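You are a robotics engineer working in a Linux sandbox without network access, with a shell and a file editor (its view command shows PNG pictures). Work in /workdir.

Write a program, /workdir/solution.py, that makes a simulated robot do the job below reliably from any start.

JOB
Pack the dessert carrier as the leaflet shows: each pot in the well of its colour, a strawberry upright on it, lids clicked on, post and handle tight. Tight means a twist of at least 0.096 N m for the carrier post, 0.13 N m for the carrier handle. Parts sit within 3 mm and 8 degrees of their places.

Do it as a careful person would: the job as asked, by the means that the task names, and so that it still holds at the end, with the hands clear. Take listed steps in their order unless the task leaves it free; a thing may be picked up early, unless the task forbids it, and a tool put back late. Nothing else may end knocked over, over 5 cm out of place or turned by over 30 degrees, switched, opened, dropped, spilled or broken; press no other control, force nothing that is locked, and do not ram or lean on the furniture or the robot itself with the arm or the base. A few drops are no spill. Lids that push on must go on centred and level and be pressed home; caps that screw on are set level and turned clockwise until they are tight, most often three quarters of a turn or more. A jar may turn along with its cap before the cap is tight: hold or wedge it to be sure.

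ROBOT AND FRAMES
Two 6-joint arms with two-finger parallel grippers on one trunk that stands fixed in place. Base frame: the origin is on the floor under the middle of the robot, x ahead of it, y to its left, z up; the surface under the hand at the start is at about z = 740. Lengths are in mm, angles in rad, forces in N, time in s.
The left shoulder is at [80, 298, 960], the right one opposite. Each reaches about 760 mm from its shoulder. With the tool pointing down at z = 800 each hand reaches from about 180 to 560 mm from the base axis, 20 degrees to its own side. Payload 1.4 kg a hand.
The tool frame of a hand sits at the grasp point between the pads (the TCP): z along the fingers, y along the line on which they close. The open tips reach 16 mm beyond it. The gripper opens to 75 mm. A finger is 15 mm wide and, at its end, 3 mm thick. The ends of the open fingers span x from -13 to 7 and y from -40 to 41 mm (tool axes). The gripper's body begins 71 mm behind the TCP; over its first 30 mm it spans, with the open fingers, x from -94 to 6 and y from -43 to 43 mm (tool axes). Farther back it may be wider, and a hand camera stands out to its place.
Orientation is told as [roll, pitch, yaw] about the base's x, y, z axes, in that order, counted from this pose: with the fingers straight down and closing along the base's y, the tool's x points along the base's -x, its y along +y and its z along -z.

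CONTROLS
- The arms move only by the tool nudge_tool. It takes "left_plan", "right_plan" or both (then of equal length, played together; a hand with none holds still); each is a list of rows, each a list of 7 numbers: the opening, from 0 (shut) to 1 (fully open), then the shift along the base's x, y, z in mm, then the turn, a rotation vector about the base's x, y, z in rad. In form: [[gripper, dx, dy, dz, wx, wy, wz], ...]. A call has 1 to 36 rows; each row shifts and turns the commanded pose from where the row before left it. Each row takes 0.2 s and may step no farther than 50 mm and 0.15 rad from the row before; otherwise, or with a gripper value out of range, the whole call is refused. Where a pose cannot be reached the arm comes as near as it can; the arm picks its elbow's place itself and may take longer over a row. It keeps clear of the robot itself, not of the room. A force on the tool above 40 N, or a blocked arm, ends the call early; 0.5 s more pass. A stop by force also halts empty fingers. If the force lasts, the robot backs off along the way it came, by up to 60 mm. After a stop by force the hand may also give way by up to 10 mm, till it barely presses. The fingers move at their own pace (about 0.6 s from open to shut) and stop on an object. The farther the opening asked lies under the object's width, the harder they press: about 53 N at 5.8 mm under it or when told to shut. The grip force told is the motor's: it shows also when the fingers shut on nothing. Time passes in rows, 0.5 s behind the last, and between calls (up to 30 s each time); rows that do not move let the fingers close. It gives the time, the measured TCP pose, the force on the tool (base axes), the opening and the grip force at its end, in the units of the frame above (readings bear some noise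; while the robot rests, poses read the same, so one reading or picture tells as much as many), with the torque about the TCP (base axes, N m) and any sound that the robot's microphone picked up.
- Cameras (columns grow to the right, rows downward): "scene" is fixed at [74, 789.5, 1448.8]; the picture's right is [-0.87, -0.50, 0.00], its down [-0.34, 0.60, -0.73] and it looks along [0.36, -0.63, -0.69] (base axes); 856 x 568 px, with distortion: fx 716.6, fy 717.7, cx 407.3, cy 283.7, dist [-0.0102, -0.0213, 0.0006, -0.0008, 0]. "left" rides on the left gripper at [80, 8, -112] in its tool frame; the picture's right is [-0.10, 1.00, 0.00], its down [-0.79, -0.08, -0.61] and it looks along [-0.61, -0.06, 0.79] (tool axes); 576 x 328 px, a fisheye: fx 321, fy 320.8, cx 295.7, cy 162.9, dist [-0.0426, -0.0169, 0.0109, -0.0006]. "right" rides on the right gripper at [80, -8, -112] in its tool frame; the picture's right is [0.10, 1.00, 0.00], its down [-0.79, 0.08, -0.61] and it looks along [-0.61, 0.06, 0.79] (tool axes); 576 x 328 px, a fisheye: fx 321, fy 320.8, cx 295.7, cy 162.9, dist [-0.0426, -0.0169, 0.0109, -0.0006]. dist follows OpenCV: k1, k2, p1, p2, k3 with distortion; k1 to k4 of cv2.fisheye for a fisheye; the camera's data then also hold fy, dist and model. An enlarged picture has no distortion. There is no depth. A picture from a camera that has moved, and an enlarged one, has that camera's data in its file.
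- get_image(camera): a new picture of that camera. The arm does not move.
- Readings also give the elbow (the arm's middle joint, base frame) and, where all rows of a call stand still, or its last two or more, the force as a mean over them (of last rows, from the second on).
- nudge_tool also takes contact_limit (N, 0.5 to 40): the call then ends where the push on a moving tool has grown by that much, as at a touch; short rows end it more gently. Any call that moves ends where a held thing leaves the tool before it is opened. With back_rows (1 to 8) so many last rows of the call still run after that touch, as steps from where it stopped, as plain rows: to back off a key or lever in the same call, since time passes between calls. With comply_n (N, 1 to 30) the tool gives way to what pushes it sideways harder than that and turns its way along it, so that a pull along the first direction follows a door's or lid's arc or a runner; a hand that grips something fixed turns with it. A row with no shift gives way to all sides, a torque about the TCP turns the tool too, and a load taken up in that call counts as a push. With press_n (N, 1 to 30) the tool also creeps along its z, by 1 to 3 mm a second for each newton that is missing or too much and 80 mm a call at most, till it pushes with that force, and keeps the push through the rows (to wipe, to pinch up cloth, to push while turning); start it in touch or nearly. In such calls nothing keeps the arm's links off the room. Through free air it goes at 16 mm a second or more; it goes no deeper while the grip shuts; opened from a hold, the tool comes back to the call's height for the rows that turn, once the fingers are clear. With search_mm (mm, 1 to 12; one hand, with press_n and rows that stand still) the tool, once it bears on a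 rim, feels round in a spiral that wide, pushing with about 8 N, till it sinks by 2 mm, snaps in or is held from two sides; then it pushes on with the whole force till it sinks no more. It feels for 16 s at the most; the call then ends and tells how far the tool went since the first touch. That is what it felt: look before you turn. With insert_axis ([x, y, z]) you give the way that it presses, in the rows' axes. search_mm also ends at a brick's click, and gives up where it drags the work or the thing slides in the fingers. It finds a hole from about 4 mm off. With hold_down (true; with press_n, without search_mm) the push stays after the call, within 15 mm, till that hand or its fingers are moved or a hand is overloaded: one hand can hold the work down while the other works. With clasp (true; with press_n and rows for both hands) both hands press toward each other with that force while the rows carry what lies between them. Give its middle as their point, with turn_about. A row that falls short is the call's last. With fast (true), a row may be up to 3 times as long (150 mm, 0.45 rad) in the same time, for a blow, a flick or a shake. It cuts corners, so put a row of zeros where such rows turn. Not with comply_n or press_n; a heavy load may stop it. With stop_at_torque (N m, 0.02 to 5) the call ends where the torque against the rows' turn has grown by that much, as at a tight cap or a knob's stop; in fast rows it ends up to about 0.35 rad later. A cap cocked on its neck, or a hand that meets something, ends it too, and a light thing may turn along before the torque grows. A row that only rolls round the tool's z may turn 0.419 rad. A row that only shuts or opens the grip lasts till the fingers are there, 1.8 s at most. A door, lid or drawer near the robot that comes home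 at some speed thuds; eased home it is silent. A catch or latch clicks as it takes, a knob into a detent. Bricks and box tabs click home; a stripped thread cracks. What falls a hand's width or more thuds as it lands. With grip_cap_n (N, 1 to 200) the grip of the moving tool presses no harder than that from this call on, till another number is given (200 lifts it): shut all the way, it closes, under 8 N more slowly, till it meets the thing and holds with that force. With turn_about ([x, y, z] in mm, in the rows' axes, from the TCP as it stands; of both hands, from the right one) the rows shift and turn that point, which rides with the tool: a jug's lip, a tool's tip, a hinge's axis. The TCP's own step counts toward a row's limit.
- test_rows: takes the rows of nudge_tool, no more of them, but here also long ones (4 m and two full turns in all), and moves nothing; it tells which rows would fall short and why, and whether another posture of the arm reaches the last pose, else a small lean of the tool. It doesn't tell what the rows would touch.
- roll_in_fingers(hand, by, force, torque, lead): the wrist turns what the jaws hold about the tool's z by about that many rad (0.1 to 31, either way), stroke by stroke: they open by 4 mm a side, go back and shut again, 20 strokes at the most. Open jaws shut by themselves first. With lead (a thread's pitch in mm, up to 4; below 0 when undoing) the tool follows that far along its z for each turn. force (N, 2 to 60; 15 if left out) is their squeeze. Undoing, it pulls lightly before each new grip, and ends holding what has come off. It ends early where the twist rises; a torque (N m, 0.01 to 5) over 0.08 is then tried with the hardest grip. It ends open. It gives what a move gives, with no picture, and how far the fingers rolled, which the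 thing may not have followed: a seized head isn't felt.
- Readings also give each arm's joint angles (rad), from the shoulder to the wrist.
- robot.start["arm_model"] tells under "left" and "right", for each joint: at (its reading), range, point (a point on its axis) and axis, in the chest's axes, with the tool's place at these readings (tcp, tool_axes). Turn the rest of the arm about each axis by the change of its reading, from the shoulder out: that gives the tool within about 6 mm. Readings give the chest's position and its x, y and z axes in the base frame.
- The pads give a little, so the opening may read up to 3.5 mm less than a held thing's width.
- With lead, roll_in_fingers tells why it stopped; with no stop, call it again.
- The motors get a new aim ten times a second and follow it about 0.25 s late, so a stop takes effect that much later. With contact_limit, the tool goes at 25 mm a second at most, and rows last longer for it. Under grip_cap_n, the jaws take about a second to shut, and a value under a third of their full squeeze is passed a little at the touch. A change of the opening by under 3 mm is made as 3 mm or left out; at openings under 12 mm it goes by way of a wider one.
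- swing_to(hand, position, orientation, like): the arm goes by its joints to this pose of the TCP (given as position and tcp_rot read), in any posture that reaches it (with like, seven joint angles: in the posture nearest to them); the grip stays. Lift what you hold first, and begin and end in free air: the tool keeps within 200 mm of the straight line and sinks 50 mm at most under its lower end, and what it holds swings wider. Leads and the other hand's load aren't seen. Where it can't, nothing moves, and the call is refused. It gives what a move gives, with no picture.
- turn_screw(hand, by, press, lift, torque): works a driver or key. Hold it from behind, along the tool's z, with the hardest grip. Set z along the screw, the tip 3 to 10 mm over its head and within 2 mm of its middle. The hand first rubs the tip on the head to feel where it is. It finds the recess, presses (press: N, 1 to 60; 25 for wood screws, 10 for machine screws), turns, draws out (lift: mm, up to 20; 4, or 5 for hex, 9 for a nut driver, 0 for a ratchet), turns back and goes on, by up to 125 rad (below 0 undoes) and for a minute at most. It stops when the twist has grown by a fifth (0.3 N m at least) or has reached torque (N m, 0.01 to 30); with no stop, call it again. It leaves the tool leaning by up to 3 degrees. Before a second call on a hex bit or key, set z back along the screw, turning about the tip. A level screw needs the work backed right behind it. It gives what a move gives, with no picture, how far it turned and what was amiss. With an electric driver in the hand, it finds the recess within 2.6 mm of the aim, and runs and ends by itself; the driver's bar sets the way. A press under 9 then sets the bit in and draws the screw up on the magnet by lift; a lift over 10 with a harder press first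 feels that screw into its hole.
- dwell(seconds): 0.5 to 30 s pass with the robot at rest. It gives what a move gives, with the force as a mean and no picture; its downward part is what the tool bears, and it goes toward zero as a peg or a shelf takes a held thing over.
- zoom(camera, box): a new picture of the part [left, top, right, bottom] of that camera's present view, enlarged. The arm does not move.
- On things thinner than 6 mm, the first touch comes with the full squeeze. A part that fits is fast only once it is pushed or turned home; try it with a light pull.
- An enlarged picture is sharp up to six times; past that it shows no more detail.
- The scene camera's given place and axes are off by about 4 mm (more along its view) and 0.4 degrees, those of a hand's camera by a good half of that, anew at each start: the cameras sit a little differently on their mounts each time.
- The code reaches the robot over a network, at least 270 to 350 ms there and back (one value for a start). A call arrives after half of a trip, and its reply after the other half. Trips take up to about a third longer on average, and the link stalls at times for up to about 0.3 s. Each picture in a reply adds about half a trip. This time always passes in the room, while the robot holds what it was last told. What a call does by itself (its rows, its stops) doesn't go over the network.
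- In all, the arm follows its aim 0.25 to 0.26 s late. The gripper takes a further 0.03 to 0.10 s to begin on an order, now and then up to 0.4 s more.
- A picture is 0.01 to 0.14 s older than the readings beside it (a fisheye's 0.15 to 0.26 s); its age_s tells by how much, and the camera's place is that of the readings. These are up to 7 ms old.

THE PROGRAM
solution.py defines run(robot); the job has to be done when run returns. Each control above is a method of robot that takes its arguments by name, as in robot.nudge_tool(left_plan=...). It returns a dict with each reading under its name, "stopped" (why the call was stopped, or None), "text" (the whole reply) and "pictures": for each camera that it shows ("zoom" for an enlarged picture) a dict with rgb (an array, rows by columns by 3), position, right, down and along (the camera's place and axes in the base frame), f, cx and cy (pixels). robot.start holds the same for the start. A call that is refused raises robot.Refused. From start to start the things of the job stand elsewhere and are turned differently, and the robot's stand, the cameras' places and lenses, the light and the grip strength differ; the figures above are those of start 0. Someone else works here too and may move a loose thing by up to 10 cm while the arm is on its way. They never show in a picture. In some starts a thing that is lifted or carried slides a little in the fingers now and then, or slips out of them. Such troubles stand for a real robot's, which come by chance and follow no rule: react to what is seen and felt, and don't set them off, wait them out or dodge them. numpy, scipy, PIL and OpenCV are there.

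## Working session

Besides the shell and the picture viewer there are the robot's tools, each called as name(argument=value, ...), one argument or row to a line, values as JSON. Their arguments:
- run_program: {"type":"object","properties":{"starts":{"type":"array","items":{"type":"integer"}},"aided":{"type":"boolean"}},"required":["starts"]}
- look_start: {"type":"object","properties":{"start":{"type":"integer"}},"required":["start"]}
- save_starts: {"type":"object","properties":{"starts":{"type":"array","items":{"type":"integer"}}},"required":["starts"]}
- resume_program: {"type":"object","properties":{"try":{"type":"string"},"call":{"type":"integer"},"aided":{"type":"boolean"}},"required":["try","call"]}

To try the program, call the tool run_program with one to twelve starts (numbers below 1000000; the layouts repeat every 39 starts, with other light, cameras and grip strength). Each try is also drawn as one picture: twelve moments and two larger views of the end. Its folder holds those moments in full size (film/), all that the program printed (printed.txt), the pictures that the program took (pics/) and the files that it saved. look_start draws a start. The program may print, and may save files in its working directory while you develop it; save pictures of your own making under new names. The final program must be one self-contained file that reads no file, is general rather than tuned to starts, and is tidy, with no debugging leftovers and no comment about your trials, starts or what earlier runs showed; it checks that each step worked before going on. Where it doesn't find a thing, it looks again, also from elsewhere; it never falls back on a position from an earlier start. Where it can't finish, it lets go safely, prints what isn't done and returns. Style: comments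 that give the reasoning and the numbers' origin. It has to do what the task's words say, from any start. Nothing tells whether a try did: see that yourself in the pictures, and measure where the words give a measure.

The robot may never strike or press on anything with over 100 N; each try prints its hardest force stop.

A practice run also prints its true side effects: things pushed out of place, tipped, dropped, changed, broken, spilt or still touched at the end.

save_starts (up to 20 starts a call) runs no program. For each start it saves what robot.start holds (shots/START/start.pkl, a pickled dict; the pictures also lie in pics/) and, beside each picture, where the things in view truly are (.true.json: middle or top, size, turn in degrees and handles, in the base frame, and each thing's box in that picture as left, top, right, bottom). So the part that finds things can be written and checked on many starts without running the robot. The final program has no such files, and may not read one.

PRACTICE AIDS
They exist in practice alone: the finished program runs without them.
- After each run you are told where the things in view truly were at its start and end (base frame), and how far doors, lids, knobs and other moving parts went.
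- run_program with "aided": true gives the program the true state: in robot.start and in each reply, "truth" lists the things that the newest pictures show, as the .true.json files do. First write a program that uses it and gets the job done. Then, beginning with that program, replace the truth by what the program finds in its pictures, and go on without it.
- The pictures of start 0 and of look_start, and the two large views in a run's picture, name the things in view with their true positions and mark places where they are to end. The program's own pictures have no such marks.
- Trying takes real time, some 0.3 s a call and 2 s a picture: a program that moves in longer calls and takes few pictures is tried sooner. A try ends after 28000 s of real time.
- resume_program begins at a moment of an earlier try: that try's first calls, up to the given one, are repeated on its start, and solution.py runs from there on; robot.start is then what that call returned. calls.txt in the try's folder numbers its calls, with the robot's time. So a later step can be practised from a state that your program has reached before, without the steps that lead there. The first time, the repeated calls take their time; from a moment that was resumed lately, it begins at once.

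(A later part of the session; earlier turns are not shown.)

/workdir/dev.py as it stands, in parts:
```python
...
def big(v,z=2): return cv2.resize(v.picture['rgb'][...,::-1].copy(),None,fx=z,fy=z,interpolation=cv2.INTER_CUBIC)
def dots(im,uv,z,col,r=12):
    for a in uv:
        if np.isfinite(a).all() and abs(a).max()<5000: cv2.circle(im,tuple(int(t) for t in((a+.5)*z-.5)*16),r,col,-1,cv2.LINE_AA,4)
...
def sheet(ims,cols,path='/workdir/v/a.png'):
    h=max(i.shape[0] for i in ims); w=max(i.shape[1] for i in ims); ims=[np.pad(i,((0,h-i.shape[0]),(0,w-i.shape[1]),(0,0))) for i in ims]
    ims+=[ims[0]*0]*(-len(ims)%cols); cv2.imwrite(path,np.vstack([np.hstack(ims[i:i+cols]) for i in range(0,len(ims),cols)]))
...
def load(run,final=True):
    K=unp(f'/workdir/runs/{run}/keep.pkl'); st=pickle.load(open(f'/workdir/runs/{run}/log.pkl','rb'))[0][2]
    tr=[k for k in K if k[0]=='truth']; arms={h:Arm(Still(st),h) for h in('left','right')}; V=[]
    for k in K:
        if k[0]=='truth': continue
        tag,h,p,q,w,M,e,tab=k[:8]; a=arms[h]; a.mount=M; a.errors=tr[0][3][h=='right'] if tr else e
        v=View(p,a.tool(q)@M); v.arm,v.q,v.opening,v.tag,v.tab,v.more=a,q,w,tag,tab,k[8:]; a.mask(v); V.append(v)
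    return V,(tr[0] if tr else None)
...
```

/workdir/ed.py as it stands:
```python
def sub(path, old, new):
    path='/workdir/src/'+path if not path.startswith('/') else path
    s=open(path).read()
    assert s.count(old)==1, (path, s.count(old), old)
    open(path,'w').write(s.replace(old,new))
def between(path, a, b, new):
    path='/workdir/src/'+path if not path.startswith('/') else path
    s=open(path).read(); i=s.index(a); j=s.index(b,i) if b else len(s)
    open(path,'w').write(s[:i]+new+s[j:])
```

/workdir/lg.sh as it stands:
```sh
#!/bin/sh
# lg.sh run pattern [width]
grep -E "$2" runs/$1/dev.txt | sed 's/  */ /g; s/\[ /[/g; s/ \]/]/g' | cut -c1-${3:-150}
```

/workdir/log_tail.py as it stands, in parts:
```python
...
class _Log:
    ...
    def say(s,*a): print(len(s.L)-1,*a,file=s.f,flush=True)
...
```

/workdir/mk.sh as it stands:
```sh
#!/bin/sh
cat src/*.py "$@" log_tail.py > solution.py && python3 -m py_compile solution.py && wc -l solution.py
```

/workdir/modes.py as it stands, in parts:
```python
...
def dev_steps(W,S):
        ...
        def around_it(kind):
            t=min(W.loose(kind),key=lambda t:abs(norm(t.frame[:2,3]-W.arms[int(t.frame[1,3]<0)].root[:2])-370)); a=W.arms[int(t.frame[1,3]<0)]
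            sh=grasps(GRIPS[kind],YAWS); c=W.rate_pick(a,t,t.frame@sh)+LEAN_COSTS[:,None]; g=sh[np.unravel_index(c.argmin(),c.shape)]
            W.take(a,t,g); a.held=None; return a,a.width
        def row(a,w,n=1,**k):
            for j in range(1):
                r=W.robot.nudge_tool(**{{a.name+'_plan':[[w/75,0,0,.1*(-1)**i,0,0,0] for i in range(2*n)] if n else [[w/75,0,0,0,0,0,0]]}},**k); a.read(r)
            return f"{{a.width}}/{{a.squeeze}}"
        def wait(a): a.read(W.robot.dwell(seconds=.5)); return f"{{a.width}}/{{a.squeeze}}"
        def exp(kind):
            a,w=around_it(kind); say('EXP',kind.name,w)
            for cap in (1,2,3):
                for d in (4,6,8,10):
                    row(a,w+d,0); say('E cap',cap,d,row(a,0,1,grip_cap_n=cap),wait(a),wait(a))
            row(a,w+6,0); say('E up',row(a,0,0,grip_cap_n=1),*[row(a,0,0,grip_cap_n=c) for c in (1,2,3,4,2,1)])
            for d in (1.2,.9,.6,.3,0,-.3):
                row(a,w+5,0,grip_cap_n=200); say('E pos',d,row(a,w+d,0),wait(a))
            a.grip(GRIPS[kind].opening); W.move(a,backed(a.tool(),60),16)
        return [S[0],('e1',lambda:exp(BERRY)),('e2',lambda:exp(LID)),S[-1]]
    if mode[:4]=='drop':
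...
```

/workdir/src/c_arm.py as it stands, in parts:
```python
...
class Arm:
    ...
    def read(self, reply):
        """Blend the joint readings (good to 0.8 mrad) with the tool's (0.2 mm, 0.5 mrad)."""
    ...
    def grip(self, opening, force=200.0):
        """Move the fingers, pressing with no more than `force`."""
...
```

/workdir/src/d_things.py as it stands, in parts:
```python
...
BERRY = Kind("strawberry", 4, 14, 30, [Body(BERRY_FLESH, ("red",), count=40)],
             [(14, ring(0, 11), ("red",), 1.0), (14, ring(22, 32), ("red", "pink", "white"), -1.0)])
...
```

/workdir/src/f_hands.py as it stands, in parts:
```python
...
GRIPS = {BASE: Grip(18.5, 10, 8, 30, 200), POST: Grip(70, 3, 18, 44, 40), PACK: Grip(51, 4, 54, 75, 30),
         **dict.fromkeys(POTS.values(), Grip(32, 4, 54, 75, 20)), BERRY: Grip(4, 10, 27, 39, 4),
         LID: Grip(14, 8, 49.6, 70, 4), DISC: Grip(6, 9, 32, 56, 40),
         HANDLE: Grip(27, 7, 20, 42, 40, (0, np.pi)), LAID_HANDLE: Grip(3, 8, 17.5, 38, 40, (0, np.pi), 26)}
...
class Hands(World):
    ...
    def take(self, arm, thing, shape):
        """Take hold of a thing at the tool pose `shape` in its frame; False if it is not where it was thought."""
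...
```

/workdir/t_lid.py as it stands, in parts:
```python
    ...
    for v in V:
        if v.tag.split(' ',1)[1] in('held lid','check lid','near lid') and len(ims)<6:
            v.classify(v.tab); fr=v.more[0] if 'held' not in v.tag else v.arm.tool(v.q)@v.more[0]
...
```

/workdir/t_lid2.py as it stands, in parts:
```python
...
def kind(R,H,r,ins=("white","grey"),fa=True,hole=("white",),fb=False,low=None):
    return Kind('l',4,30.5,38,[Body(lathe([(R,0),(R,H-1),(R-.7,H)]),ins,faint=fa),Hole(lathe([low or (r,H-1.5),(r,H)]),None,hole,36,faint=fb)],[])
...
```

```bash
cd /workdir && paste <(./lg.sh 027_start0 ' E' 75 | cut -d' ' -f3- | awk '{printf "%-62s\n",$0}') <(./lg.sh 027_start1 ' E' 75| cut -d' ' -f3-); ./lg.sh 027_start13 'cal right|slab' 80
```

```text
strawberry 27.3                                               	strawberry 25.0
cap 1 4 27.9/3.1 27.9/3.0 27.9/4.1                            	cap 1 4 25.7/3.8 25.7/4.1 25.7/4.4
cap 1 6 29.1/1.0 29.1/0.8 29.1/0.2                            	cap 1 6 27.0/1.1 27.0/1.3 27.0/0.8
cap 1 8 28.3/1.8 28.3/1.6 28.3/1.9                            	cap 1 8 26.5/2.4 26.5/1.8 26.5/1.9
cap 1 10 27.9/2.8 27.9/3.3 27.9/2.7                           	cap 1 10 25.9/3.6 25.9/3.5 25.9/3.5
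cap 2 4 27.7/4.6 27.7/3.4 27.7/4.3                            	cap 2 4 25.7/3.7 25.7/3.6 25.7/3.6
cap 2 6 27.6/4.0 27.6/4.1 27.6/4.4                            	cap 2 6 24.3/16.9 24.8/5.7 24.8/5.3
cap 2 8 28.9/1.0 28.9/1.0 28.9/1.8                            	cap 2 8 26.3/0.9 26.3/1.6 26.3/1.1
cap 2 10 28.2/3.1 28.2/2.8 28.2/2.4                           	cap 2 10 24.1/5.7 24.1/5.5 24.1/5.8
cap 3 4 26.5/10.3 26.3/5.5 26.3/6.0                           	cap 3 4 23.4/18.7 23.6/6.5 23.6/6.5
cap 3 6 27.0/3.0 27.0/3.6 27.0/3.6                            	cap 3 6 22.9/10.5 23.2/6.5 23.2/6.9
cap 3 8 26.3/5.9 26.3/6.1 26.3/5.2                            	cap 3 8 23.9/3.0 23.9/3.5 23.9/3.3
cap 3 10 25.7/10.9 25.7/5.9 25.7/6.0                          	cap 3 10 23.4/6.4 23.4/6.1 23.4/5.6
up 27.0/1.7 27.0/2.0 27.0/2.2 27.0/1.6 25.2/7.0 25.4/6.8 25.5/5.7	up 24.7/1.5 24.7/1.6 24.7/0.9 23.2/6.6 23.2/6.3 23.4/5.8 23.6/5.2
pos 1.2 28.5/0.0 28.5/0.0                                     	pos 1.2 26.5/0.0 26.5/0.0
pos 0.9 28.5/0.0 28.5/0.0                                     	pos 0.9 25.6/0.1 25.6/0.0
pos 0.6 27.6/0.9 27.6/0.7                                     	pos 0.6 25.6/0.1 25.6/0.0
pos 0.3 27.6/0.1 27.6/0.6                                     	pos 0.3 25.6/0.0 25.6/0.0
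pos 0 27.7/0.1 27.7/0.2                                       	pos 0 24.8/1.0 24.8/0.8
pos -0.3 26.9/1.6 26.9/1.2                                    	pos -0.3 25.0/0.8 25.0/0.9
lid 49.1                                                      	lid 48.4
cap 1 4 50.6/1.7 50.6/2.0 50.6/2.3                            	cap 1 4 46.4/3.7 47.3/5.4 47.5/4.5
cap 1 6 50.1/3.3 50.1/2.7 50.1/3.0                            	cap 1 6 48.1/3.0 48.1/3.7 48.1/3.1
cap 1 8 51.2/0.7 51.2/1.1 51.2/0.5                            	cap 1 8 49.3/1.1 49.3/0.9 49.3/1.1
cap 1 10 50.6/2.0 50.6/1.4 50.6/2.1                           	cap 1 10 48.8/1.7 48.8/1.5 48.8/1.6
cap 2 4 50.8/1.1 50.8/1.0 50.8/1.5                            	cap 2 4 49.0/2.0 49.0/1.9 49.0/1.4
cap 2 6 48.4/6.6 48.4/5.6 48.8/6.4                            	cap 2 6 48.4/2.4 48.4/2.5 48.4/2.1
cap 2 8 46.8/5.7 48.4/6.7 48.8/5.8                            	cap 2 8 47.5/4.3 47.5/5.3 47.5/4.5
cap 2 10 49.4/4.1 49.4/3.8 49.4/3.9                           	cap 2 10 49.0/1.7 49.0/1.2 49.0/1.8
cap 3 4 49.9/2.4 50.1/2.9 50.1/2.5                            	cap 3 4 47.9/3.3 48.1/3.7 48.1/3.7
cap 3 6 49.1/4.7 49.1/4.8 49.1/4.5                            	cap 3 6 47.9/4.1 47.9/3.7 47.9/3.7
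cap 3 8 47.3/4.8 48.0/6.5 48.4/6.5                            	cap 3 8 47.7/4.3 47.7/4.7 47.7/4.1
cap 3 10 49.8/2.7 49.9/3.0 49.9/3.5                           	cap 3 10 46.4/6.0 47.0/6.0 47.0/6.9
up 49.5/3.7 49.7/3.6 49.7/3.8 49.7/3.7 49.7/4.0 49.5/3.1 49.5/3.7	up 47.7/3.8 47.7/3.7 47.7/4.1 47.7/4.0 47.7/4.1 47.7/4.2 47.7/3.8
pos 1.2 48.9/5.0 49.0/5.0                                     	pos 1.2 49.7/0.1 49.7/0.1
pos 0.9 50.3/1.9 50.3/2.0                                     	pos 0.9 47.5/4.0 47.5/4.2
pos 0.6 49.9/2.4 49.9/3.0                                     	pos 0.6 49.0/1.0 49.0/1.2
pos 0.3 49.1/0.1 49.7/4.1                                     	pos 0.3 47.3/4.6 47.3/4.8
pos 0 49.4/3.6 49.4/4.5                                       	pos 0 48.8/1.9 48.8/2.3
pos -0.3 49.1/4.4 49.1/4.2                                    	pos -0.3 48.2/2.7 48.2/2.7
30 cal right None
30 cal right None
30 cal right None
30 cal right (np.float64(0.81), 318, array([-8.07, -19.29, 17.33, 3.26, -5.15, -
30 cal right (np.float64(0.67), 161, array([0.98, 1.09, 6.69, 4.72, -5.76, 3.08]
30 cal right (np.float64(0.73), 211, array([-12.11, -8.51, 24.53, 5.25, -3.16, 2
30 cal right None
42 cal right (np.float64(0.77), 302, array([-3.89, -0.91, -1.35, 0.19, 0.56, 0.0
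44 cal right (np.float64(0.93), 337, array([-1.81, 0.82, 0.22, 0.05, 0.3 , 0.28]
46 cal right (np.float64(0.78), 306, array([1.13, -3.34, 2. , 0.05, -0.13, 0.41]
48 cal right (np.float64(0.94), 321, array([1.41, 1.34, 1.01, -0.14, 0.32, 0.05]
48 slab 0.82 109 [26.76 0.51 0.59 0.04 0.3 -2.55]
48 slab 0.65 79 [-25.05 -11.25 3.62 -0.17 -0.23 -2.87]
```

```bash
cd /workdir && cat > t_g.py <<'E'
import pickle,glob,re,numpy as np,sys
def show(run,a,b,h):
    L=pickle.load(open(f'runs/{run}/log.pkl','rb')); p=None; out=[]
    for j in range(a,b):
        r=L[j][2]
        if h+'_width' in r and r[h+'_width']!=p: p=r[h+'_width']; out.append(f"{j}:{p}/{r[h+'_gripper_force']}")
    print(run,' '.join(out))
for h in('left','right'):
    show('026_start16',478,542,h); show('026_start1',460,640,h); show('026_start14',460,484,h)
E
python3 t_g.py; cat > t_a.py <<'E'
exec(open('dev.py').read())
ims=[]
for s,ns in((1,(466,482,550,661)),(16,(485,491,528,555))):
    V,_=load(f'026_start{s}')
    H=[v for v in V if 'held lid' in v.tag]
    for n in ns:
        v=min(H,key=lambda v:abs(int(v.tag.split()[0])-n)); im=big(v,2); dots(im,np.vstack([x[2] for x in v.more[1]]),2,(0,0,255),10); cv2.putText(im,v.tag,(380,20),0,.6,(0,0,255),1); ims.append(im[:420,360:800])
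sheet(ims,4)
E
python3 t_a.py
```

```text
026_start16 478:30.7/0.0
026_start1 460:34.0/0.0
026_start14 460:32.1/0.1
026_start16 478:70.2/0.1 480:48.4/13.2 481:47.8/7.3 499:48.1/5.9 503:48.4/6.6 509:48.1/6.3 516:48.7/6.7 517:46.4/26.0 518:49.6/27.1 537:49.3/26.7 541:61.5/0.2
026_start1 460:70.4/0.0 462:47.0/3.6 463:47.3/6.1 492:47.5/6.9 499:47.3/5.5 500:47.5/5.6 508:47.3/6.3 513:47.5/6.8 517:47.7/6.6 518:47.5/6.8 597:47.7/7.5 600:47.5/7.2 601:47.7/6.7 603:47.5/7.2 627:47.7/6.7 632:47.5/7.2 636:59.6/0.1
026_start14 460:69.7/0.1 464:49.5/4.5 475:50.6/7.3 477:50.2/25.2 483:62.2/0.2
```

View /workdir/v/a.png

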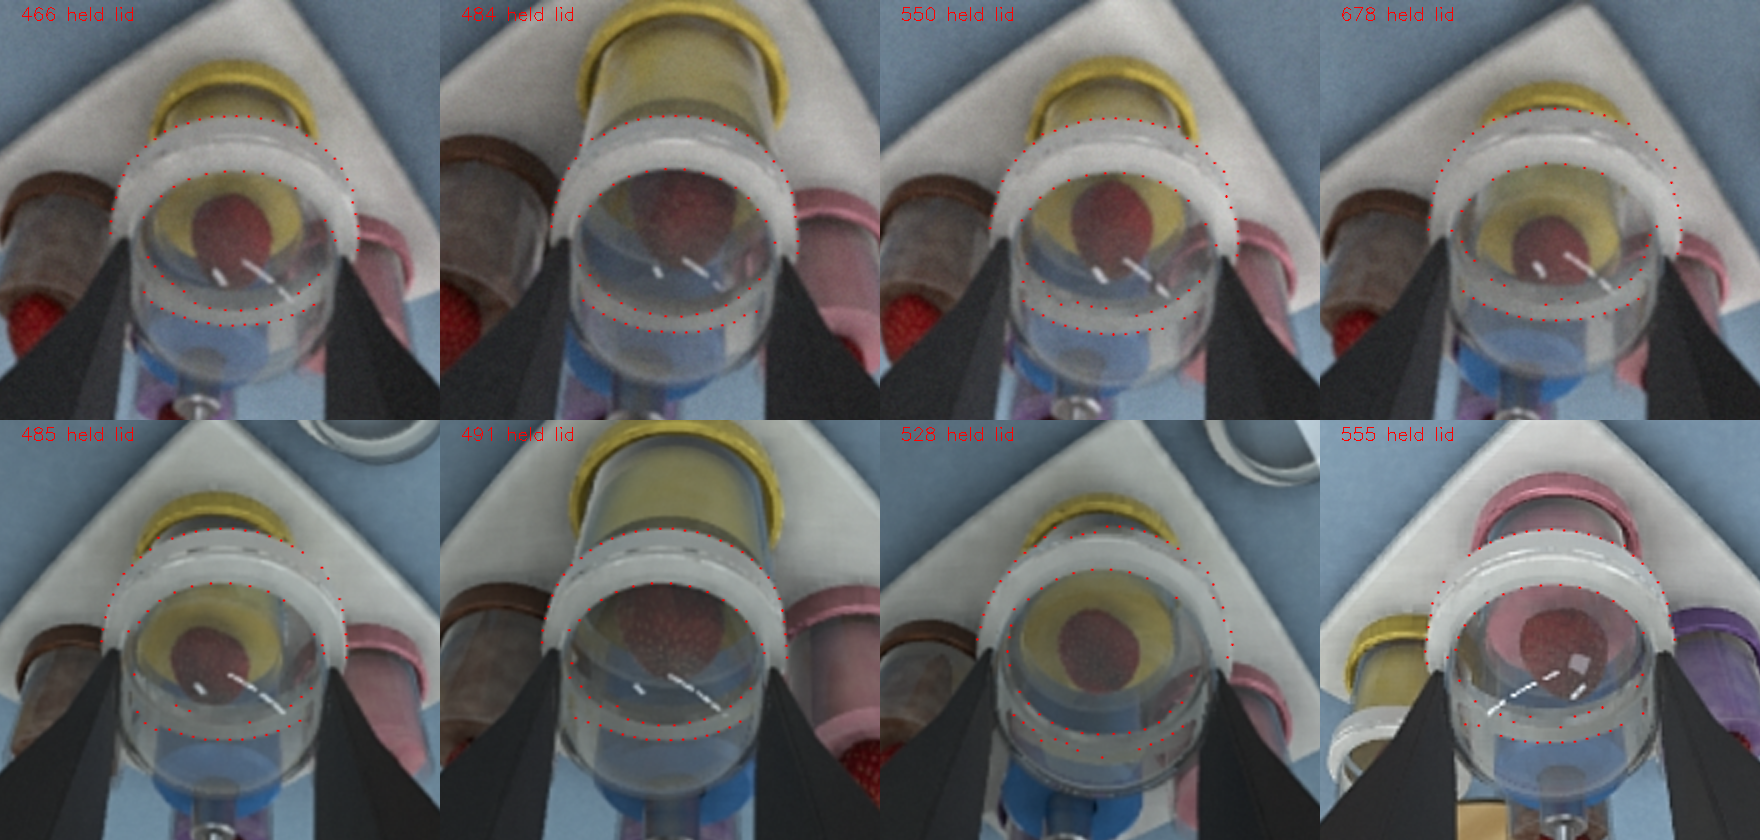

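```bash
cd /workdir && cat > t_g.py <<'E'
import pickle,glob,re,numpy as np,sys
for run in ('027_start0','027_start1'):
    L=pickle.load(open(f'runs/{run}/log.pkl','rb'))
    for line in open(f'runs/{run}/dev.txt'):
        if ' E pos' in line:
            n=int(line.split()[0]); h='left' if 'left_plan' in L[n-1][1] else 'right'
            print(run[-1],' | '.join(f"{L[j][1][h+'_plan'][0][0]*75:.1f} -> {L[j][2][h+'_width']}/{L[j][2][h+'_gripper_force']} ({L[j][2]['t']-L[j-1][2]['t']:.1f}s)" for j in (n-2,n-1)))
E
python3 t_g.py
```

```text
0 32.3 -> 32.5/0.0 (1.6s) | 28.5 -> 28.5/0.0 (1.5s)
0 32.3 -> 32.5/0.1 (1.1s) | 28.2 -> 28.5/0.0 (1.2s)
0 32.3 -> 32.5/0.0 (1.0s) | 27.9 -> 27.6/0.9 (1.1s)
0 32.3 -> 32.6/0.0 (1.3s) | 27.6 -> 27.6/0.1 (1.3s)
0 32.3 -> 32.6/0.1 (1.3s) | 27.3 -> 27.7/0.1 (5.8s)
0 32.3 -> 32.8/0.1 (1.2s) | 27.0 -> 26.9/1.6 (1.1s)
0 54.1 -> 54.5/0.0 (1.1s) | 50.3 -> 48.9/5.0 (1.5s)
0 54.1 -> 54.0/0.0 (1.3s) | 50.0 -> 50.3/1.9 (1.5s)
0 54.1 -> 54.3/0.1 (1.5s) | 49.7 -> 49.9/2.4 (1.1s)
0 54.1 -> 54.0/0.0 (1.0s) | 49.4 -> 49.1/0.1 (1.3s)
0 54.1 -> 53.7/0.1 (1.3s) | 49.1 -> 49.4/3.6 (1.2s)
0 54.1 -> 54.3/0.1 (1.2s) | 48.8 -> 49.1/4.4 (1.1s)
1 30.0 -> 29.5/0.1 (1.5s) | 26.2 -> 26.5/0.0 (1.6s)
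1 30.0 -> 29.5/0.0 (1.0s) | 25.9 -> 25.6/0.1 (1.5s)
1 30.0 -> 29.5/0.0 (1.2s) | 25.6 -> 25.6/0.1 (1.0s)
1 30.0 -> 29.5/0.0 (1.2s) | 25.3 -> 25.6/0.0 (1.2s)
1 30.0 -> 29.5/0.1 (1.2s) | 25.0 -> 24.8/1.0 (1.2s)
1 30.0 -> 29.9/0.2 (1.1s) | 24.7 -> 25.0/0.8 (5.8s)
1 53.4 -> 53.6/0.0 (1.2s) | 49.6 -> 49.7/0.1 (1.0s)
1 53.4 -> 53.6/0.1 (1.5s) | 49.3 -> 47.5/4.0 (1.4s)
1 53.4 -> 53.6/0.1 (1.1s) | 49.0 -> 49.0/1.0 (1.0s)
1 53.4 -> 52.9/0.1 (1.3s) | 48.7 -> 47.3/4.6 (1.0s)
1 53.4 -> 53.5/0.0 (1.3s) | 48.4 -> 48.8/1.9 (1.0s)
1 53.4 -> 53.8/0.0 (1.2s) | 48.1 -> 48.2/2.7 (1.3s)
```

```bash
cd /workdir && python3 - <<'E'
from ed import *
between('/workdir/modes.py',"        def exp(kind):","            a.grip(GRIPS[kind].opening); W.move","""        def exp(kind):
            a,w=around_it(kind); say('EXP',kind.name,w)
            for rep in range(7):
                row(a,w+8,0,grip_cap_n=200); o=(29.6 if kind is BERRY else 51.3)+.15*rep; out=[]
                for _ in range(10):
                    a.read(W.robot.nudge_tool(**{{a.name+'_plan':[[x/75,0,0,0,0,0,0] for x in (o+4.5,o,o)]}})); out.append(f"{{o:.1f}}>{{a.width}}/{{a.squeeze}}")
                    if 1.5<=a.squeeze<=3.8: break
                    o+=np.clip((a.squeeze-2.6)/2.3,-1.1,1.1)
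                say('E',*out[-3:],'|',row(a,0,0,grip_cap_n=1),wait(a),row(a,0,1))
""")
sub('/workdir/modes.py',"W.take(a,t,g); a.held=None;","GRIPS[kind]=GRIPS[kind]._replace(force=1); W.take(a,t,g); a.held=None;")
E
python3 modes.py "{**{s:'find' for s in range(39)},9:'grip',10:'grip'}" 2 && ./mk.sh ex12.py
```

```text
2260 solution.py
```

```bash
cd /workdir && python3 modes.py "{**{s:'find' for s in range(39)},22:'grip',24:'grip'}" 2 && ./mk.sh ex12.py && cat t_survey.py | head -30; for s in 9 10 11 12 14 15 16 17 18 19 20 21 23 25 26 28 30 33; do echo -n "$s: "; for d in runs/*_start$s runs/*_start$((s+39)); do [ -d $d ] && grep -l "CKPT find" $d/dev.txt 2>/dev/null | cut -d/ -f2; done | tail -1; done
```

```text
2260 solution.py
exec(open('dev.py').read())
say=lambda *a:None
NAME={'carrier base':BASE,'strawberry fluff pot':POTS['pink'],'lemon fluff pot':POTS['yellow'],'chocolate fluff pot':POTS['brown'],'blueberry fluff pot':POTS['purple'],'small strawberry':BERRY,'cool pack':PACK,'keeper disc':DISC,'dome lid':LID,'carrier post':POST}
ims=[]
for s in(0,3,5,8,12,17,26):
    V,tr=load(f'009_start{s}'); tb=[t for t in tr[1] if t['name']=='carrier base'][0]; off=tr[2][:2,3]-tb['centre'][:2]
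    W=Hands(Still(start(s))); W.arms=[V[0].arm,V[6].arm]; W.base=Thing(BASE,tr[2],0); t0=time.time()
    for v in V[:20]: v.classify(v.tab); W.observe(v)
    out=[]
    for th in W.loose():
        P=[np.array(t['centre'][:2])+off for t in tr[1] if NAME.get(t['name']) is th.kind]; d=min([norm(th.frame[:2,3]-p) for p in P]+[999]); out.append(f'{th.kind.name[:4]}{d:.0f}'+('m' if th.kind is BERRY and th.frame[2,3]>743 else '')+('?' if th.trust<2 else ''))
    print(s,f'{time.time()-t0:.0f}s',len(W.loose()),*out,'| extra',[(t.kind.name,t.trust) for t in W.sighted if t not in W.loose()])
    im=np.dstack([W.bare*255]*3).astype(np.uint8)
    for c in W.columns(): im[abs(beside(GRID,c))<2.5]=(0,0,255)
    F=W.free_places(27); im[((F[:,0]-100)/4).astype(int),((F[:,1]+800)/4).astype(int)]=(0,255,0)
    ims.append(im[::-1,::-1].copy())
t0=time.time(); th=W.loose(PACK)[0]; c=W.rate_pick(W.arms[0],th,th.frame@grasps(GRIPS[PACK])); print(time.time()-t0,len(hand_points(75)),th.frame[:3,3]); print(c[:,::3])
sheet(ims,3)
9: 025_start48
10: 025_start49
11: 026_start11
12: 024_start51
14: 026_start14
15: 024_start54
16: 026_start16
17: 18: 026_start18
19: 024_start58
20: 21: 026_start21
23: 025_start62
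25: 26: 28: 024_start67
30: 025_start69
33: 016_start33
```

run_program(
  starts=[22,24,27,29,31,32,34,35,36,37],
)

```text
start 22: the program ran to its end; ended at 345 s after 180 calls; force stops 0; side effects: none; picture: runs/028_start22/film.png
truly, at the start (base frame, mm): carrier base middle [443.0, -50.0, 754.0], turned -118.0 degrees; strawberry fluff pot middle [645.0, 329.0, 770.0], turned -9.0 degrees; small strawberry middle [458.0, 327.0, 755.0], turned 119.0 degrees; lemon fluff pot middle [606.0, 141.0, 770.0], turned -11.0 degrees; small strawberry middle [341.0, 379.0, 755.0], turned 100.0 degrees; chocolate fluff pot middle [462.0, 182.0, 770.0], turned -96.0 degrees; small strawberry middle [415.0, 112.0, 755.0], turned -21.0 degrees; blueberry fluff pot middle [545.0, 284.0, 770.0], turned 150.0 degrees; small strawberry middle [281.0, -109.0, 755.0], turned -171.0 degrees; cool pack middle [585.0, 419.0, 774.0], turned -168.0 degrees; keeper disc middle [584.0, -275.0, 749.0], turned -90.0 degrees; dome lid middle [344.0, -230.0, 759.0], turned -90.0 degrees; dome lid middle [351.0, -313.0, 759.0], turned -86.0 degrees; dome lid middle [445.0, -237.0, 759.0], turned -79.0 degrees; dome lid middle [436.0, -322.0, 759.0], turned -90.0 degrees; carrier post middle [363.0, -461.0, 808.0], turned -71.0 degrees
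truly, at the end (base frame, mm): carrier base middle [443.0, -50.0, 754.0], turned -118.0 degrees; strawberry fluff pot middle [645.0, 329.0, 770.0], turned -9.0 degrees; small strawberry middle [458.0, 328.0, 755.0], turned 119.0 degrees; lemon fluff pot middle [606.0, 141.0, 770.0], turned -11.0 degrees; small strawberry middle [341.0, 379.0, 755.0], turned 100.0 degrees; chocolate fluff pot middle [462.0, 182.0, 770.0], turned -96.0 degrees; small strawberry middle [415.0, 112.0, 755.0], turned -21.0 degrees; blueberry fluff pot middle [545.0, 284.0, 770.0], turned 150.0 degrees; small strawberry middle [281.0, -109.0, 755.0], turned -171.0 degrees; cool pack middle [585.0, 419.0, 774.0], turned -168.0 degrees; keeper disc middle [584.0, -275.0, 749.0], turned -90.0 degrees; dome lid middle [344.0, -230.0, 759.0], turned -90.0 degrees; dome lid middle [351.0, -313.0, 759.0], turned -86.0 degrees; dome lid middle [445.0, -237.0, 759.0], turned -79.0 degrees; dome lid middle [436.0, -322.0, 759.0], turned -90.0 degrees; carrier post middle [363.0, -461.0, 808.0], turned -71.0 degrees
The carrier is packed.
real 317 cpu 36 calls 181 MB 233

start 24: the program ran to its end; ended at 425 s after 229 calls; force stops 0; side effects: fc berry1 broken; picture: runs/028_start24/film.png
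truly, at the start (base frame, mm): carrier base middle [415.0, 141.0, 754.0], turned -89.0 degrees; strawberry fluff pot middle [574.0, 191.0, 770.0], turned 52.0 degrees; small strawberry middle [431.0, 607.0, 755.0], turned -88.0 degrees; lemon fluff pot middle [478.0, 473.0, 770.0], turned -29.0 degrees; small strawberry middle [400.0, 284.0, 755.0], turned 131.0 degrees; chocolate fluff pot middle [263.0, 164.0, 770.0], turned 47.0 degrees; small strawberry middle [604.0, 480.0, 755.0], turned 143.0 degrees; blueberry fluff pot middle [398.0, 361.0, 770.0], turned -57.0 degrees; small strawberry middle [253.0, 263.0, 755.0], turned -144.0 degrees; cool pack middle [613.0, 290.0, 774.0], turned 19.0 degrees; keeper disc middle [539.0, -76.0, 749.0], turned -76.0 degrees; dome lid middle [300.0, -7.0, 759.0], turned 177.0 degrees; dome lid middle [280.0, -119.0, 759.0], turned -94.0 degrees; dome lid middle [381.0, -17.0, 759.0], turned -94.0 degrees; dome lid middle [388.0, -120.0, 759.0], turned -81.0 degrees; carrier post middle [287.0, -252.0, 808.0], turned -96.0 degrees
truly, at the end (base frame, mm): carrier base middle [415.0, 141.0, 754.0], turned -89.0 degrees; strawberry fluff pot middle [574.0, 191.0, 770.0], turned 52.0 degrees; small strawberry middle [431.0, 607.0, 755.0], turned -88.0 degrees; lemon fluff pot middle [478.0, 473.0, 770.0], turned -29.0 degrees; small strawberry middle [400.0, 284.0, 755.0], turned 132.0 degrees; chocolate fluff pot middle [263.0, 164.0, 770.0], turned 47.0 degrees; small strawberry middle [604.0, 480.0, 755.0], turned 143.0 degrees; blueberry fluff pot middle [398.0, 361.0, 770.0], turned -57.0 degrees; small strawberry middle [253.0, 263.0, 755.0], turned -144.0 degrees; cool pack middle [613.0, 290.0, 774.0], turned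 19.0 degrees; keeper disc middle [539.0, -76.0, 749.0], turned -76.0 degrees; dome lid middle [300.0, -7.0, 759.0], turned 177.0 degrees; dome lid middle [280.0, -119.0, 759.0], turned -94.0 degrees; dome lid middle [381.0, -17.0, 759.0], turned -94.0 degrees; dome lid middle [389.0, -120.0, 759.0], turned -81.0 degrees; carrier post middle [287.0, -252.0, 808.0], turned -96.0 degrees
The carrier is packed.
real 341 cpu 34 calls 230 MB 220

start 27: the program ran to its end; ended at 137 s after 49 calls; force stops 0; side effects: none; picture: runs/028_start27/film.png
truly, at the start (base frame, mm): carrier base middle [517.0, 19.0, 754.0], turned 179.0 degrees; strawberry fluff pot middle [709.0, 435.0, 770.0], turned 12.0 degrees; small strawberry middle [415.0, 498.0, 755.0], turned 8.0 degrees; lemon fluff pot middle [551.0, 503.0, 770.0], turned -54.0 degrees; small strawberry middle [332.0, 430.0, 755.0], turned 105.0 degrees; chocolate fluff pot middle [680.0, 126.0, 770.0], turned 136.0 degrees; small strawberry middle [381.0, 88.0, 755.0], turned -84.0 degrees; blueberry fluff pot middle [623.0, 248.0, 770.0], turned -168.0 degrees; small strawberry middle [524.0, 156.0, 755.0], turned -104.0 degrees; cool pack middle [487.0, 315.0, 774.0], turned 81.0 degrees; keeper disc middle [644.0, -187.0, 749.0], turned -84.0 degrees; dome lid middle [352.0, -101.0, 759.0], turned -88.0 degrees; dome lid middle [486.0, -139.0, 759.0], turned -86.0 degrees; dome lid middle [345.0, 17.0, 759.0], turned -10.0 degrees; dome lid middle [489.0, -244.0, 759.0], turned -88.0 degrees; carrier post middle [417.0, -343.0, 808.0], turned -105.0 degrees
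truly, at the end (base frame, mm): carrier base middle [517.0, 19.0, 754.0], turned 179.0 degrees; strawberry fluff pot middle [709.0, 435.0, 770.0], turned 12.0 degrees; small strawberry middle [415.0, 498.0, 755.0], turned 8.0 degrees; lemon fluff pot middle [551.0, 503.0, 770.0], turned -54.0 degrees; small strawberry middle [332.0, 430.0, 755.0], turned 105.0 degrees; chocolate fluff pot middle [680.0, 126.0, 770.0], turned 136.0 degrees; small strawberry middle [381.0, 88.0, 755.0], turned -84.0 degrees; blueberry fluff pot middle [623.0, 248.0, 770.0], turned -168.0 degrees; small strawberry middle [524.0, 156.0, 755.0], turned -104.0 degrees; cool pack middle [487.0, 315.0, 774.0], turned 81.0 degrees; keeper disc middle [644.0, -187.0, 749.0], turned -84.0 degrees; dome lid middle [352.0, -101.0, 759.0], turned -88.0 degrees; dome lid middle [486.0, -139.0, 759.0], turned -86.0 degrees; dome lid middle [345.0, 17.0, 759.0], turned -10.0 degrees; dome lid middle [489.0, -244.0, 759.0], turned -88.0 degrees; carrier post middle [417.0, -343.0, 808.0], turned -105.0 degrees
The carrier is packed.
real 193 cpu 33 calls 50 MB 221

start 29: the program ran to its end; ended at 140 s after 49 calls; force stops 0; side effects: none; picture: runs/028_start29/film.png
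truly, at the start (base frame, mm): carrier base middle [461.0, -16.0, 754.0], turned -3.0 degrees; strawberry fluff pot middle [694.0, 216.0, 770.0], turned -179.0 degrees; small strawberry middle [598.0, 161.0, 755.0], turned 163.0 degrees; lemon fluff pot middle [456.0, 154.0, 770.0], turned -152.0 degrees; small strawberry middle [317.0, -72.0, 755.0], turned 108.0 degrees; chocolate fluff pot middle [643.0, 1.0, 770.0], turned 42.0 degrees; small strawberry middle [618.0, 285.0, 755.0], turned -75.0 degrees; blueberry fluff pot middle [431.0, 425.0, 770.0], turned -154.0 degrees; small strawberry middle [520.0, 346.0, 755.0], turned -5.0 degrees; cool pack middle [433.0, 260.0, 774.0], turned 167.0 degrees; keeper disc middle [579.0, -237.0, 749.0], turned -4.0 degrees; dome lid middle [416.0, -195.0, 759.0], turned 177.0 degrees; dome lid middle [352.0, -295.0, 759.0], turned -102.0 degrees; dome lid middle [319.0, -196.0, 759.0], turned -88.0 degrees; dome lid middle [685.0, -420.0, 759.0], turned 96.0 degrees; carrier post middle [340.0, -400.0, 808.0], turned -107.0 degrees
truly, at the end (base frame, mm): carrier base middle [461.0, -16.0, 754.0], turned -3.0 degrees; strawberry fluff pot middle [694.0, 216.0, 770.0], turned -179.0 degrees; small strawberry middle [598.0, 161.0, 755.0], turned 163.0 degrees; lemon fluff pot middle [456.0, 154.0, 770.0], turned -152.0 degrees; small strawberry middle [317.0, -72.0, 755.0], turned 108.0 degrees; chocolate fluff pot middle [643.0, 1.0, 770.0], turned 42.0 degrees; small strawberry middle [618.0, 285.0, 755.0], turned -75.0 degrees; blueberry fluff pot middle [431.0, 425.0, 770.0], turned -154.0 degrees; small strawberry middle [520.0, 346.0, 755.0], turned -5.0 degrees; cool pack middle [433.0, 260.0, 774.0],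 turned 167.0 degrees; keeper disc middle [579.0, -237.0, 749.0], turned -4.0 degrees; dome lid middle [416.0, -195.0, 759.0], turned 177.0 degrees; dome lid middle [352.0, -295.0, 759.0], turned -102.0 degrees; dome lid middle [319.0, -196.0, 759.0], turned -88.0 degrees; dome lid middle [685.0, -420.0, 759.0], turned 96.0 degrees; carrier post middle [340.0, -400.0, 808.0], turned -107.0 degrees
The carrier is packed.
real 182 cpu 32 calls 50 MB 219

start 31: the program ran to its end; ended at 140 s after 49 calls; force stops 0; side effects: none; picture: runs/028_start31/film.png
truly, at the start (base frame, mm): carrier base middle [443.0, 61.0, 754.0], turned -91.0 degrees; strawberry fluff pot middle [453.0, 261.0, 770.0], turned -105.0 degrees; small strawberry middle [281.0, 489.0, 755.0], turned -116.0 degrees; lemon fluff pot middle [442.0, 365.0, 770.0], turned 100.0 degrees; small strawberry middle [298.0, 144.0, 755.0], turned -36.0 degrees; chocolate fluff pot middle [597.0, 160.0, 770.0], turned 24.0 degrees; small strawberry middle [369.0, 203.0, 755.0], turned -82.0 degrees; blueberry fluff pot middle [628.0, 277.0, 770.0], turned -15.0 degrees; small strawberry middle [213.0, 306.0, 755.0], turned -139.0 degrees; cool pack middle [396.0, 478.0, 774.0], turned 30.0 degrees; keeper disc middle [532.0, -157.0, 749.0], turned -87.0 degrees; dome lid middle [277.0, 47.0, 759.0], turned -59.0 degrees; dome lid middle [585.0, -310.0, 759.0], turned 62.0 degrees; dome lid middle [383.0, -110.0, 759.0], turned 27.0 degrees; dome lid middle [289.0, -161.0, 759.0], turned -90.0 degrees; carrier post middle [287.0, -324.0, 808.0], turned -85.0 degrees
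truly, at the end (base frame, mm): carrier base middle [443.0, 61.0, 754.0], turned -91.0 degrees; strawberry fluff pot middle [453.0, 261.0, 770.0], turned -105.0 degrees; small strawberry middle [281.0, 489.0, 755.0], turned -116.0 degrees; lemon fluff pot middle [442.0, 365.0, 770.0], turned 100.0 degrees; small strawberry middle [298.0, 144.0, 755.0], turned -36.0 degrees; chocolate fluff pot middle [597.0, 160.0, 770.0], turned 24.0 degrees; small strawberry middle [369.0, 203.0, 755.0], turned -82.0 degrees; blueberry fluff pot middle [628.0, 277.0, 770.0], turned -15.0 degrees; small strawberry middle [213.0, 306.0, 755.0], turned -139.0 degrees; cool pack middle [396.0, 478.0, 774.0], turned 30.0 degrees; keeper disc middle [532.0, -157.0, 749.0], turned -87.0 degrees; dome lid middle [277.0, 47.0, 759.0], turned -59.0 degrees; dome lid middle [585.0, -310.0, 759.0], turned 62.0 degrees; dome lid middle [383.0, -110.0, 759.0], turned 27.0 degrees; dome lid middle [289.0, -161.0, 759.0], turned -90.0 degrees; carrier post middle [287.0, -324.0, 808.0], turned -85.0 degrees
The carrier is packed.
real 189 cpu 32 calls 50 MB 219

start 32: the program ran to its end; ended at 136 s after 49 calls; force stops 0; side effects: none; picture: runs/028_start32/film.png
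truly, at the start (base frame, mm): carrier base middle [524.0, 50.0, 754.0], turned -90.0 degrees; strawberry fluff pot middle [561.0, 221.0, 770.0], turned 43.0 degrees; small strawberry middle [481.0, 412.0, 755.0], turned 0.0 degrees; lemon fluff pot middle [578.0, 323.0, 770.0], turned -71.0 degrees; small strawberry middle [358.0, 105.0, 755.0], turned 54.0 degrees; chocolate fluff pot middle [687.0, 13.0, 770.0], turned -109.0 degrees; small strawberry middle [338.0, 459.0, 755.0], turned 38.0 degrees; blueberry fluff pot middle [407.0, 528.0, 770.0], turned -171.0 degrees; small strawberry middle [670.0, 329.0, 755.0], turned -177.0 degrees; cool pack middle [683.0, 187.0, 774.0], turned -9.0 degrees; keeper disc middle [650.0, -166.0, 749.0], turned -92.0 degrees; dome lid middle [399.0, -135.0, 759.0], turned 17.0 degrees; dome lid middle [502.0, -213.0, 759.0], turned 162.0 degrees; dome lid middle [363.0, -3.0, 759.0], turned 144.0 degrees; dome lid middle [650.0, -309.0, 759.0], turned 3.0 degrees; carrier post middle [394.0, -320.0, 808.0], turned -90.0 degrees
truly, at the end (base frame, mm): carrier base middle [524.0, 50.0, 754.0], turned -90.0 degrees; strawberry fluff pot middle [561.0, 221.0, 770.0], turned 43.0 degrees; small strawberry middle [481.0, 412.0, 755.0], turned 0.0 degrees; lemon fluff pot middle [578.0, 323.0, 770.0], turned -71.0 degrees; small strawberry middle [358.0, 105.0, 755.0], turned 54.0 degrees; chocolate fluff pot middle [687.0, 13.0, 770.0], turned -109.0 degrees; small strawberry middle [338.0, 459.0, 755.0], turned 38.0 degrees; blueberry fluff pot middle [407.0, 528.0, 770.0], turned -171.0 degrees; small strawberry middle [670.0, 329.0, 755.0], turned -177.0 degrees; cool pack middle [683.0, 187.0, 774.0], turned -9.0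 degrees; keeper disc middle [650.0, -166.0, 749.0], turned -92.0 degrees; dome lid middle [399.0, -135.0, 759.0], turned 17.0 degrees; dome lid middle [502.0, -213.0, 759.0], turned 162.0 degrees; dome lid middle [363.0, -3.0, 759.0], turned 144.0 degrees; dome lid middle [650.0, -309.0, 759.0], turned 3.0 degrees; carrier post middle [394.0, -320.0, 808.0], turned -90.0 degrees
The carrier is packed.
real 191 cpu 32 calls 50 MB 220

start 34: the program ran to its end; ended at 139 s after 49 calls; force stops 0; side effects: none; picture: runs/028_start34/film.png
truly, at the start (base frame, mm): carrier base middle [451.0, -24.0, 754.0], turned -88.0 degrees; strawberry fluff pot middle [485.0, 182.0, 770.0], turned 34.0 degrees; small strawberry middle [445.0, 444.0, 755.0], turned -154.0 degrees; lemon fluff pot middle [665.0, 252.0, 770.0], turned -74.0 degrees; small strawberry middle [239.0, 310.0, 761.0], turned 150.0 degrees; chocolate fluff pot middle [516.0, 297.0, 770.0], turned 73.0 degrees; small strawberry middle [387.0, 405.0, 755.0], turned 104.0 degrees; blueberry fluff pot middle [601.0, 15.0, 770.0], turned 176.0 degrees; small strawberry middle [394.0, 133.0, 755.0], turned -45.0 degrees; cool pack middle [305.0, 468.0, 774.0], turned 130.0 degrees; keeper disc middle [527.0, -253.0, 749.0], turned -93.0 degrees; dome lid middle [268.0, -42.0, 759.0], turned 132.0 degrees; dome lid middle [286.0, -263.0, 759.0], turned -26.0 degrees; dome lid middle [391.0, -182.0, 759.0], turned -88.0 degrees; dome lid middle [385.0, -286.0, 759.0], turned -92.0 degrees; carrier post middle [416.0, -438.0, 808.0], turned -74.0 degrees
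truly, at the end (base frame, mm): carrier base middle [451.0, -24.0, 754.0], turned -88.0 degrees; strawberry fluff pot middle [485.0, 182.0, 770.0], turned 34.0 degrees; small strawberry middle [445.0, 444.0, 755.0], turned -154.0 degrees; lemon fluff pot middle [665.0, 252.0, 770.0], turned -74.0 degrees; small strawberry middle [239.0, 310.0, 761.0], turned 150.0 degrees; chocolate fluff pot middle [516.0, 297.0, 770.0], turned 73.0 degrees; small strawberry middle [387.0, 405.0, 755.0], turned 104.0 degrees; blueberry fluff pot middle [601.0, 15.0, 770.0], turned 176.0 degrees; small strawberry middle [394.0, 133.0, 755.0], turned -45.0 degrees; cool pack middle [305.0, 468.0, 774.0], turned 130.0 degrees; keeper disc middle [527.0, -253.0, 749.0], turned -93.0 degrees; dome lid middle [268.0, -42.0, 759.0], turned 132.0 degrees; dome lid middle [286.0, -263.0, 759.0], turned -26.0 degrees; dome lid middle [391.0, -182.0, 759.0], turned -88.0 degrees; dome lid middle [385.0, -286.0, 759.0], turned -92.0 degrees; carrier post middle [416.0, -438.0, 808.0], turned -74.0 degrees
The carrier is packed.
real 192 cpu 33 calls 50 MB 221

start 35: the program ran to its end; ended at 141 s after 49 calls; force stops 0; side effects: none; picture: runs/028_start35/film.png
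truly, at the start (base frame, mm): carrier base middle [511.0, 102.0, 754.0], turned -86.0 degrees; strawberry fluff pot middle [687.0, 387.0, 770.0], turned 91.0 degrees; small strawberry middle [367.0, 224.0, 755.0], turned 44.0 degrees; lemon fluff pot middle [676.0, 147.0, 770.0], turned -128.0 degrees; small strawberry middle [727.0, 476.0, 755.0], turned -169.0 degrees; chocolate fluff pot middle [662.0, 259.0, 770.0], turned -74.0 degrees; small strawberry middle [523.0, 370.0, 755.0], turned -87.0 degrees; blueberry fluff pot middle [560.0, 454.0, 770.0], turned 38.0 degrees; small strawberry middle [531.0, 530.0, 755.0], turned 172.0 degrees; cool pack middle [384.0, 537.0, 774.0], turned 118.0 degrees; keeper disc middle [607.0, -108.0, 749.0], turned -88.0 degrees; dome lid middle [440.0, -56.0, 759.0], turned -29.0 degrees; dome lid middle [358.0, -171.0, 759.0], turned 32.0 degrees; dome lid middle [361.0, 102.0, 759.0], turned -1.0 degrees; dome lid middle [671.0, -302.0, 759.0], turned -65.0 degrees; carrier post middle [386.0, -276.0, 808.0], turned -107.0 degrees
truly, at the end (base frame, mm): carrier base middle [511.0, 102.0, 754.0], turned -86.0 degrees; strawberry fluff pot middle [687.0, 387.0, 770.0], turned 91.0 degrees; small strawberry middle [367.0, 224.0, 755.0], turned 44.0 degrees; lemon fluff pot middle [676.0, 147.0, 770.0], turned -128.0 degrees; small strawberry middle [727.0, 476.0, 755.0], turned -169.0 degrees; chocolate fluff pot middle [662.0, 259.0, 770.0], turned -74.0 degrees; small strawberry middle [523.0, 370.0, 755.0], turned -87.0 degrees; blueberry fluff pot middle [560.0, 454.0, 770.0], turned 38.0 degrees; small strawberry middle [531.0, 530.0, 755.0], turned 172.0 degrees; cool pack middle [384.0, 537.0, 774.0],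 turned 118.0 degrees; keeper disc middle [607.0, -108.0, 749.0], turned -88.0 degrees; dome lid middle [440.0, -56.0, 759.0], turned -29.0 degrees; dome lid middle [358.0, -171.0, 759.0], turned 32.0 degrees; dome lid middle [361.0, 102.0, 759.0], turned -1.0 degrees; dome lid middle [671.0, -302.0, 759.0], turned -65.0 degrees; carrier post middle [386.0, -276.0, 808.0], turned -107.0 degrees
The carrier is packed.
real 171 cpu 34 calls 50 MB 219

start 36: the program ran to its end; ended at 141 s after 49 calls; force stops 0; side effects: none; picture: runs/028_start36/film.png
truly, at the start (base frame, mm): carrier base middle [474.0, 0.0, 754.0], turned -90.0 degrees; strawberry fluff pot middle [551.0, 148.0, 770.0], turned -12.0 degrees; small strawberry middle [289.0, 104.0, 755.0], turned 104.0 degrees; lemon fluff pot middle [496.0, 235.0, 770.0], turned -104.0 degrees; small strawberry middle [399.0, 493.0, 755.0], turned 78.0 degrees; chocolate fluff pot middle [631.0, 62.0, 770.0], turned -34.0 degrees; small strawberry middle [312.0, 33.0, 755.0], turned -14.0 degrees; blueberry fluff pot middle [692.0, 283.0, 770.0], turned 124.0 degrees; small strawberry middle [440.0, 137.0, 755.0], turned 57.0 degrees; cool pack middle [489.0, 426.0, 774.0], turned 50.0 degrees; keeper disc middle [584.0, -224.0, 749.0], turned 179.0 degrees; dome lid middle [388.0, -302.0, 759.0], turned 108.0 degrees; dome lid middle [612.0, -393.0, 759.0], turned 154.0 degrees; dome lid middle [400.0, -211.0, 759.0], turned -105.0 degrees; dome lid middle [325.0, -98.0, 759.0], turned 4.0 degrees; carrier post middle [314.0, -403.0, 808.0], turned -90.0 degrees
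truly, at the end (base frame, mm): carrier base middle [474.0, 0.0, 754.0], turned -90.0 degrees; strawberry fluff pot middle [551.0, 148.0, 770.0], turned -12.0 degrees; small strawberry middle [289.0, 104.0, 755.0], turned 104.0 degrees; lemon fluff pot middle [496.0, 235.0, 770.0], turned -104.0 degrees; small strawberry middle [399.0, 493.0, 755.0], turned 78.0 degrees; chocolate fluff pot middle [631.0, 62.0, 770.0], turned -34.0 degrees; small strawberry middle [312.0, 33.0, 755.0], turned -14.0 degrees; blueberry fluff pot middle [692.0, 283.0, 770.0], turned 124.0 degrees; small strawberry middle [440.0, 137.0, 755.0], turned 57.0 degrees; cool pack middle [489.0, 426.0, 774.0], turned 50.0 degrees; keeper disc middle [584.0, -224.0, 749.0], turned 179.0 degrees; dome lid middle [388.0, -302.0, 759.0], turned 108.0 degrees; dome lid middle [612.0, -393.0, 759.0], turned 154.0 degrees; dome lid middle [400.0, -211.0, 759.0], turned -105.0 degrees; dome lid middle [325.0, -98.0, 759.0], turned 4.0 degrees; carrier post middle [314.0, -403.0, 808.0], turned -90.0 degrees
The carrier is packed.
real 167 cpu 32 calls 50 MB 219

start 37: the program ran to its end; ended at 137 s after 49 calls; force stops 0; side effects: none; picture: runs/028_start37/film.png
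truly, at the start (base frame, mm): carrier base middle [465.0, 32.0, 754.0], turned 88.0 degrees; strawberry fluff pot middle [454.0, 197.0, 770.0], turned 94.0 degrees; small strawberry middle [482.0, 349.0, 755.0], turned -83.0 degrees; lemon fluff pot middle [476.0, 422.0, 770.0], turned -114.0 degrees; small strawberry middle [339.0, 518.0, 755.0], turned -174.0 degrees; chocolate fluff pot middle [540.0, 241.0, 770.0], turned -52.0 degrees; small strawberry middle [429.0, 311.0, 755.0], turned 27.0 degrees; blueberry fluff pot middle [476.0, 544.0, 770.0], turned 29.0 degrees; small strawberry middle [321.0, 65.0, 755.0], turned -148.0 degrees; cool pack middle [605.0, 347.0, 774.0], turned 175.0 degrees; keeper disc middle [594.0, -172.0, 749.0], turned -91.0 degrees; dome lid middle [619.0, -340.0, 759.0], turned -62.0 degrees; dome lid middle [308.0, -8.0, 759.0], turned 107.0 degrees; dome lid middle [347.0, -148.0, 759.0], turned 162.0 degrees; dome lid middle [436.0, -138.0, 759.0], turned -84.0 degrees; carrier post middle [347.0, -311.0, 808.0], turned -91.0 degrees
truly, at the end (base frame, mm): carrier base middle [465.0, 32.0, 754.0], turned 88.0 degrees; strawberry fluff pot middle [454.0, 197.0, 770.0], turned 94.0 degrees; small strawberry middle [482.0, 349.0, 755.0], turned -83.0 degrees; lemon fluff pot middle [476.0, 422.0, 770.0], turned -114.0 degrees; chocolate fluff pot middle [540.0, 241.0, 770.0], turned -52.0 degrees; small strawberry middle [429.0, 311.0, 755.0], turned 27.0 degrees; blueberry fluff pot middle [476.0, 544.0, 770.0], turned 29.0 degrees; small strawberry middle [321.0, 65.0, 755.0], turned -148.0 degrees; cool pack middle [605.0, 347.0, 774.0], turned 175.0 degrees; keeper disc middle [594.0, -172.0, 749.0], turned -91.0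 degrees; dome lid middle [619.0, -340.0, 759.0], turned -62.0 degrees; dome lid middle [308.0, -8.0, 759.0], turned 107.0 degrees; dome lid middle [347.0, -148.0, 759.0], turned 162.0 degrees; dome lid middle [436.0, -138.0, 759.0], turned -84.0 degrees; carrier post middle [347.0, -311.0, 808.0], turned -91.0 degrees; carrier handle middle [469.0, -445.0, 751.0], turned -50.0 degrees
The carrier is packed.
real 189 cpu 32 calls 50 MB 219
```

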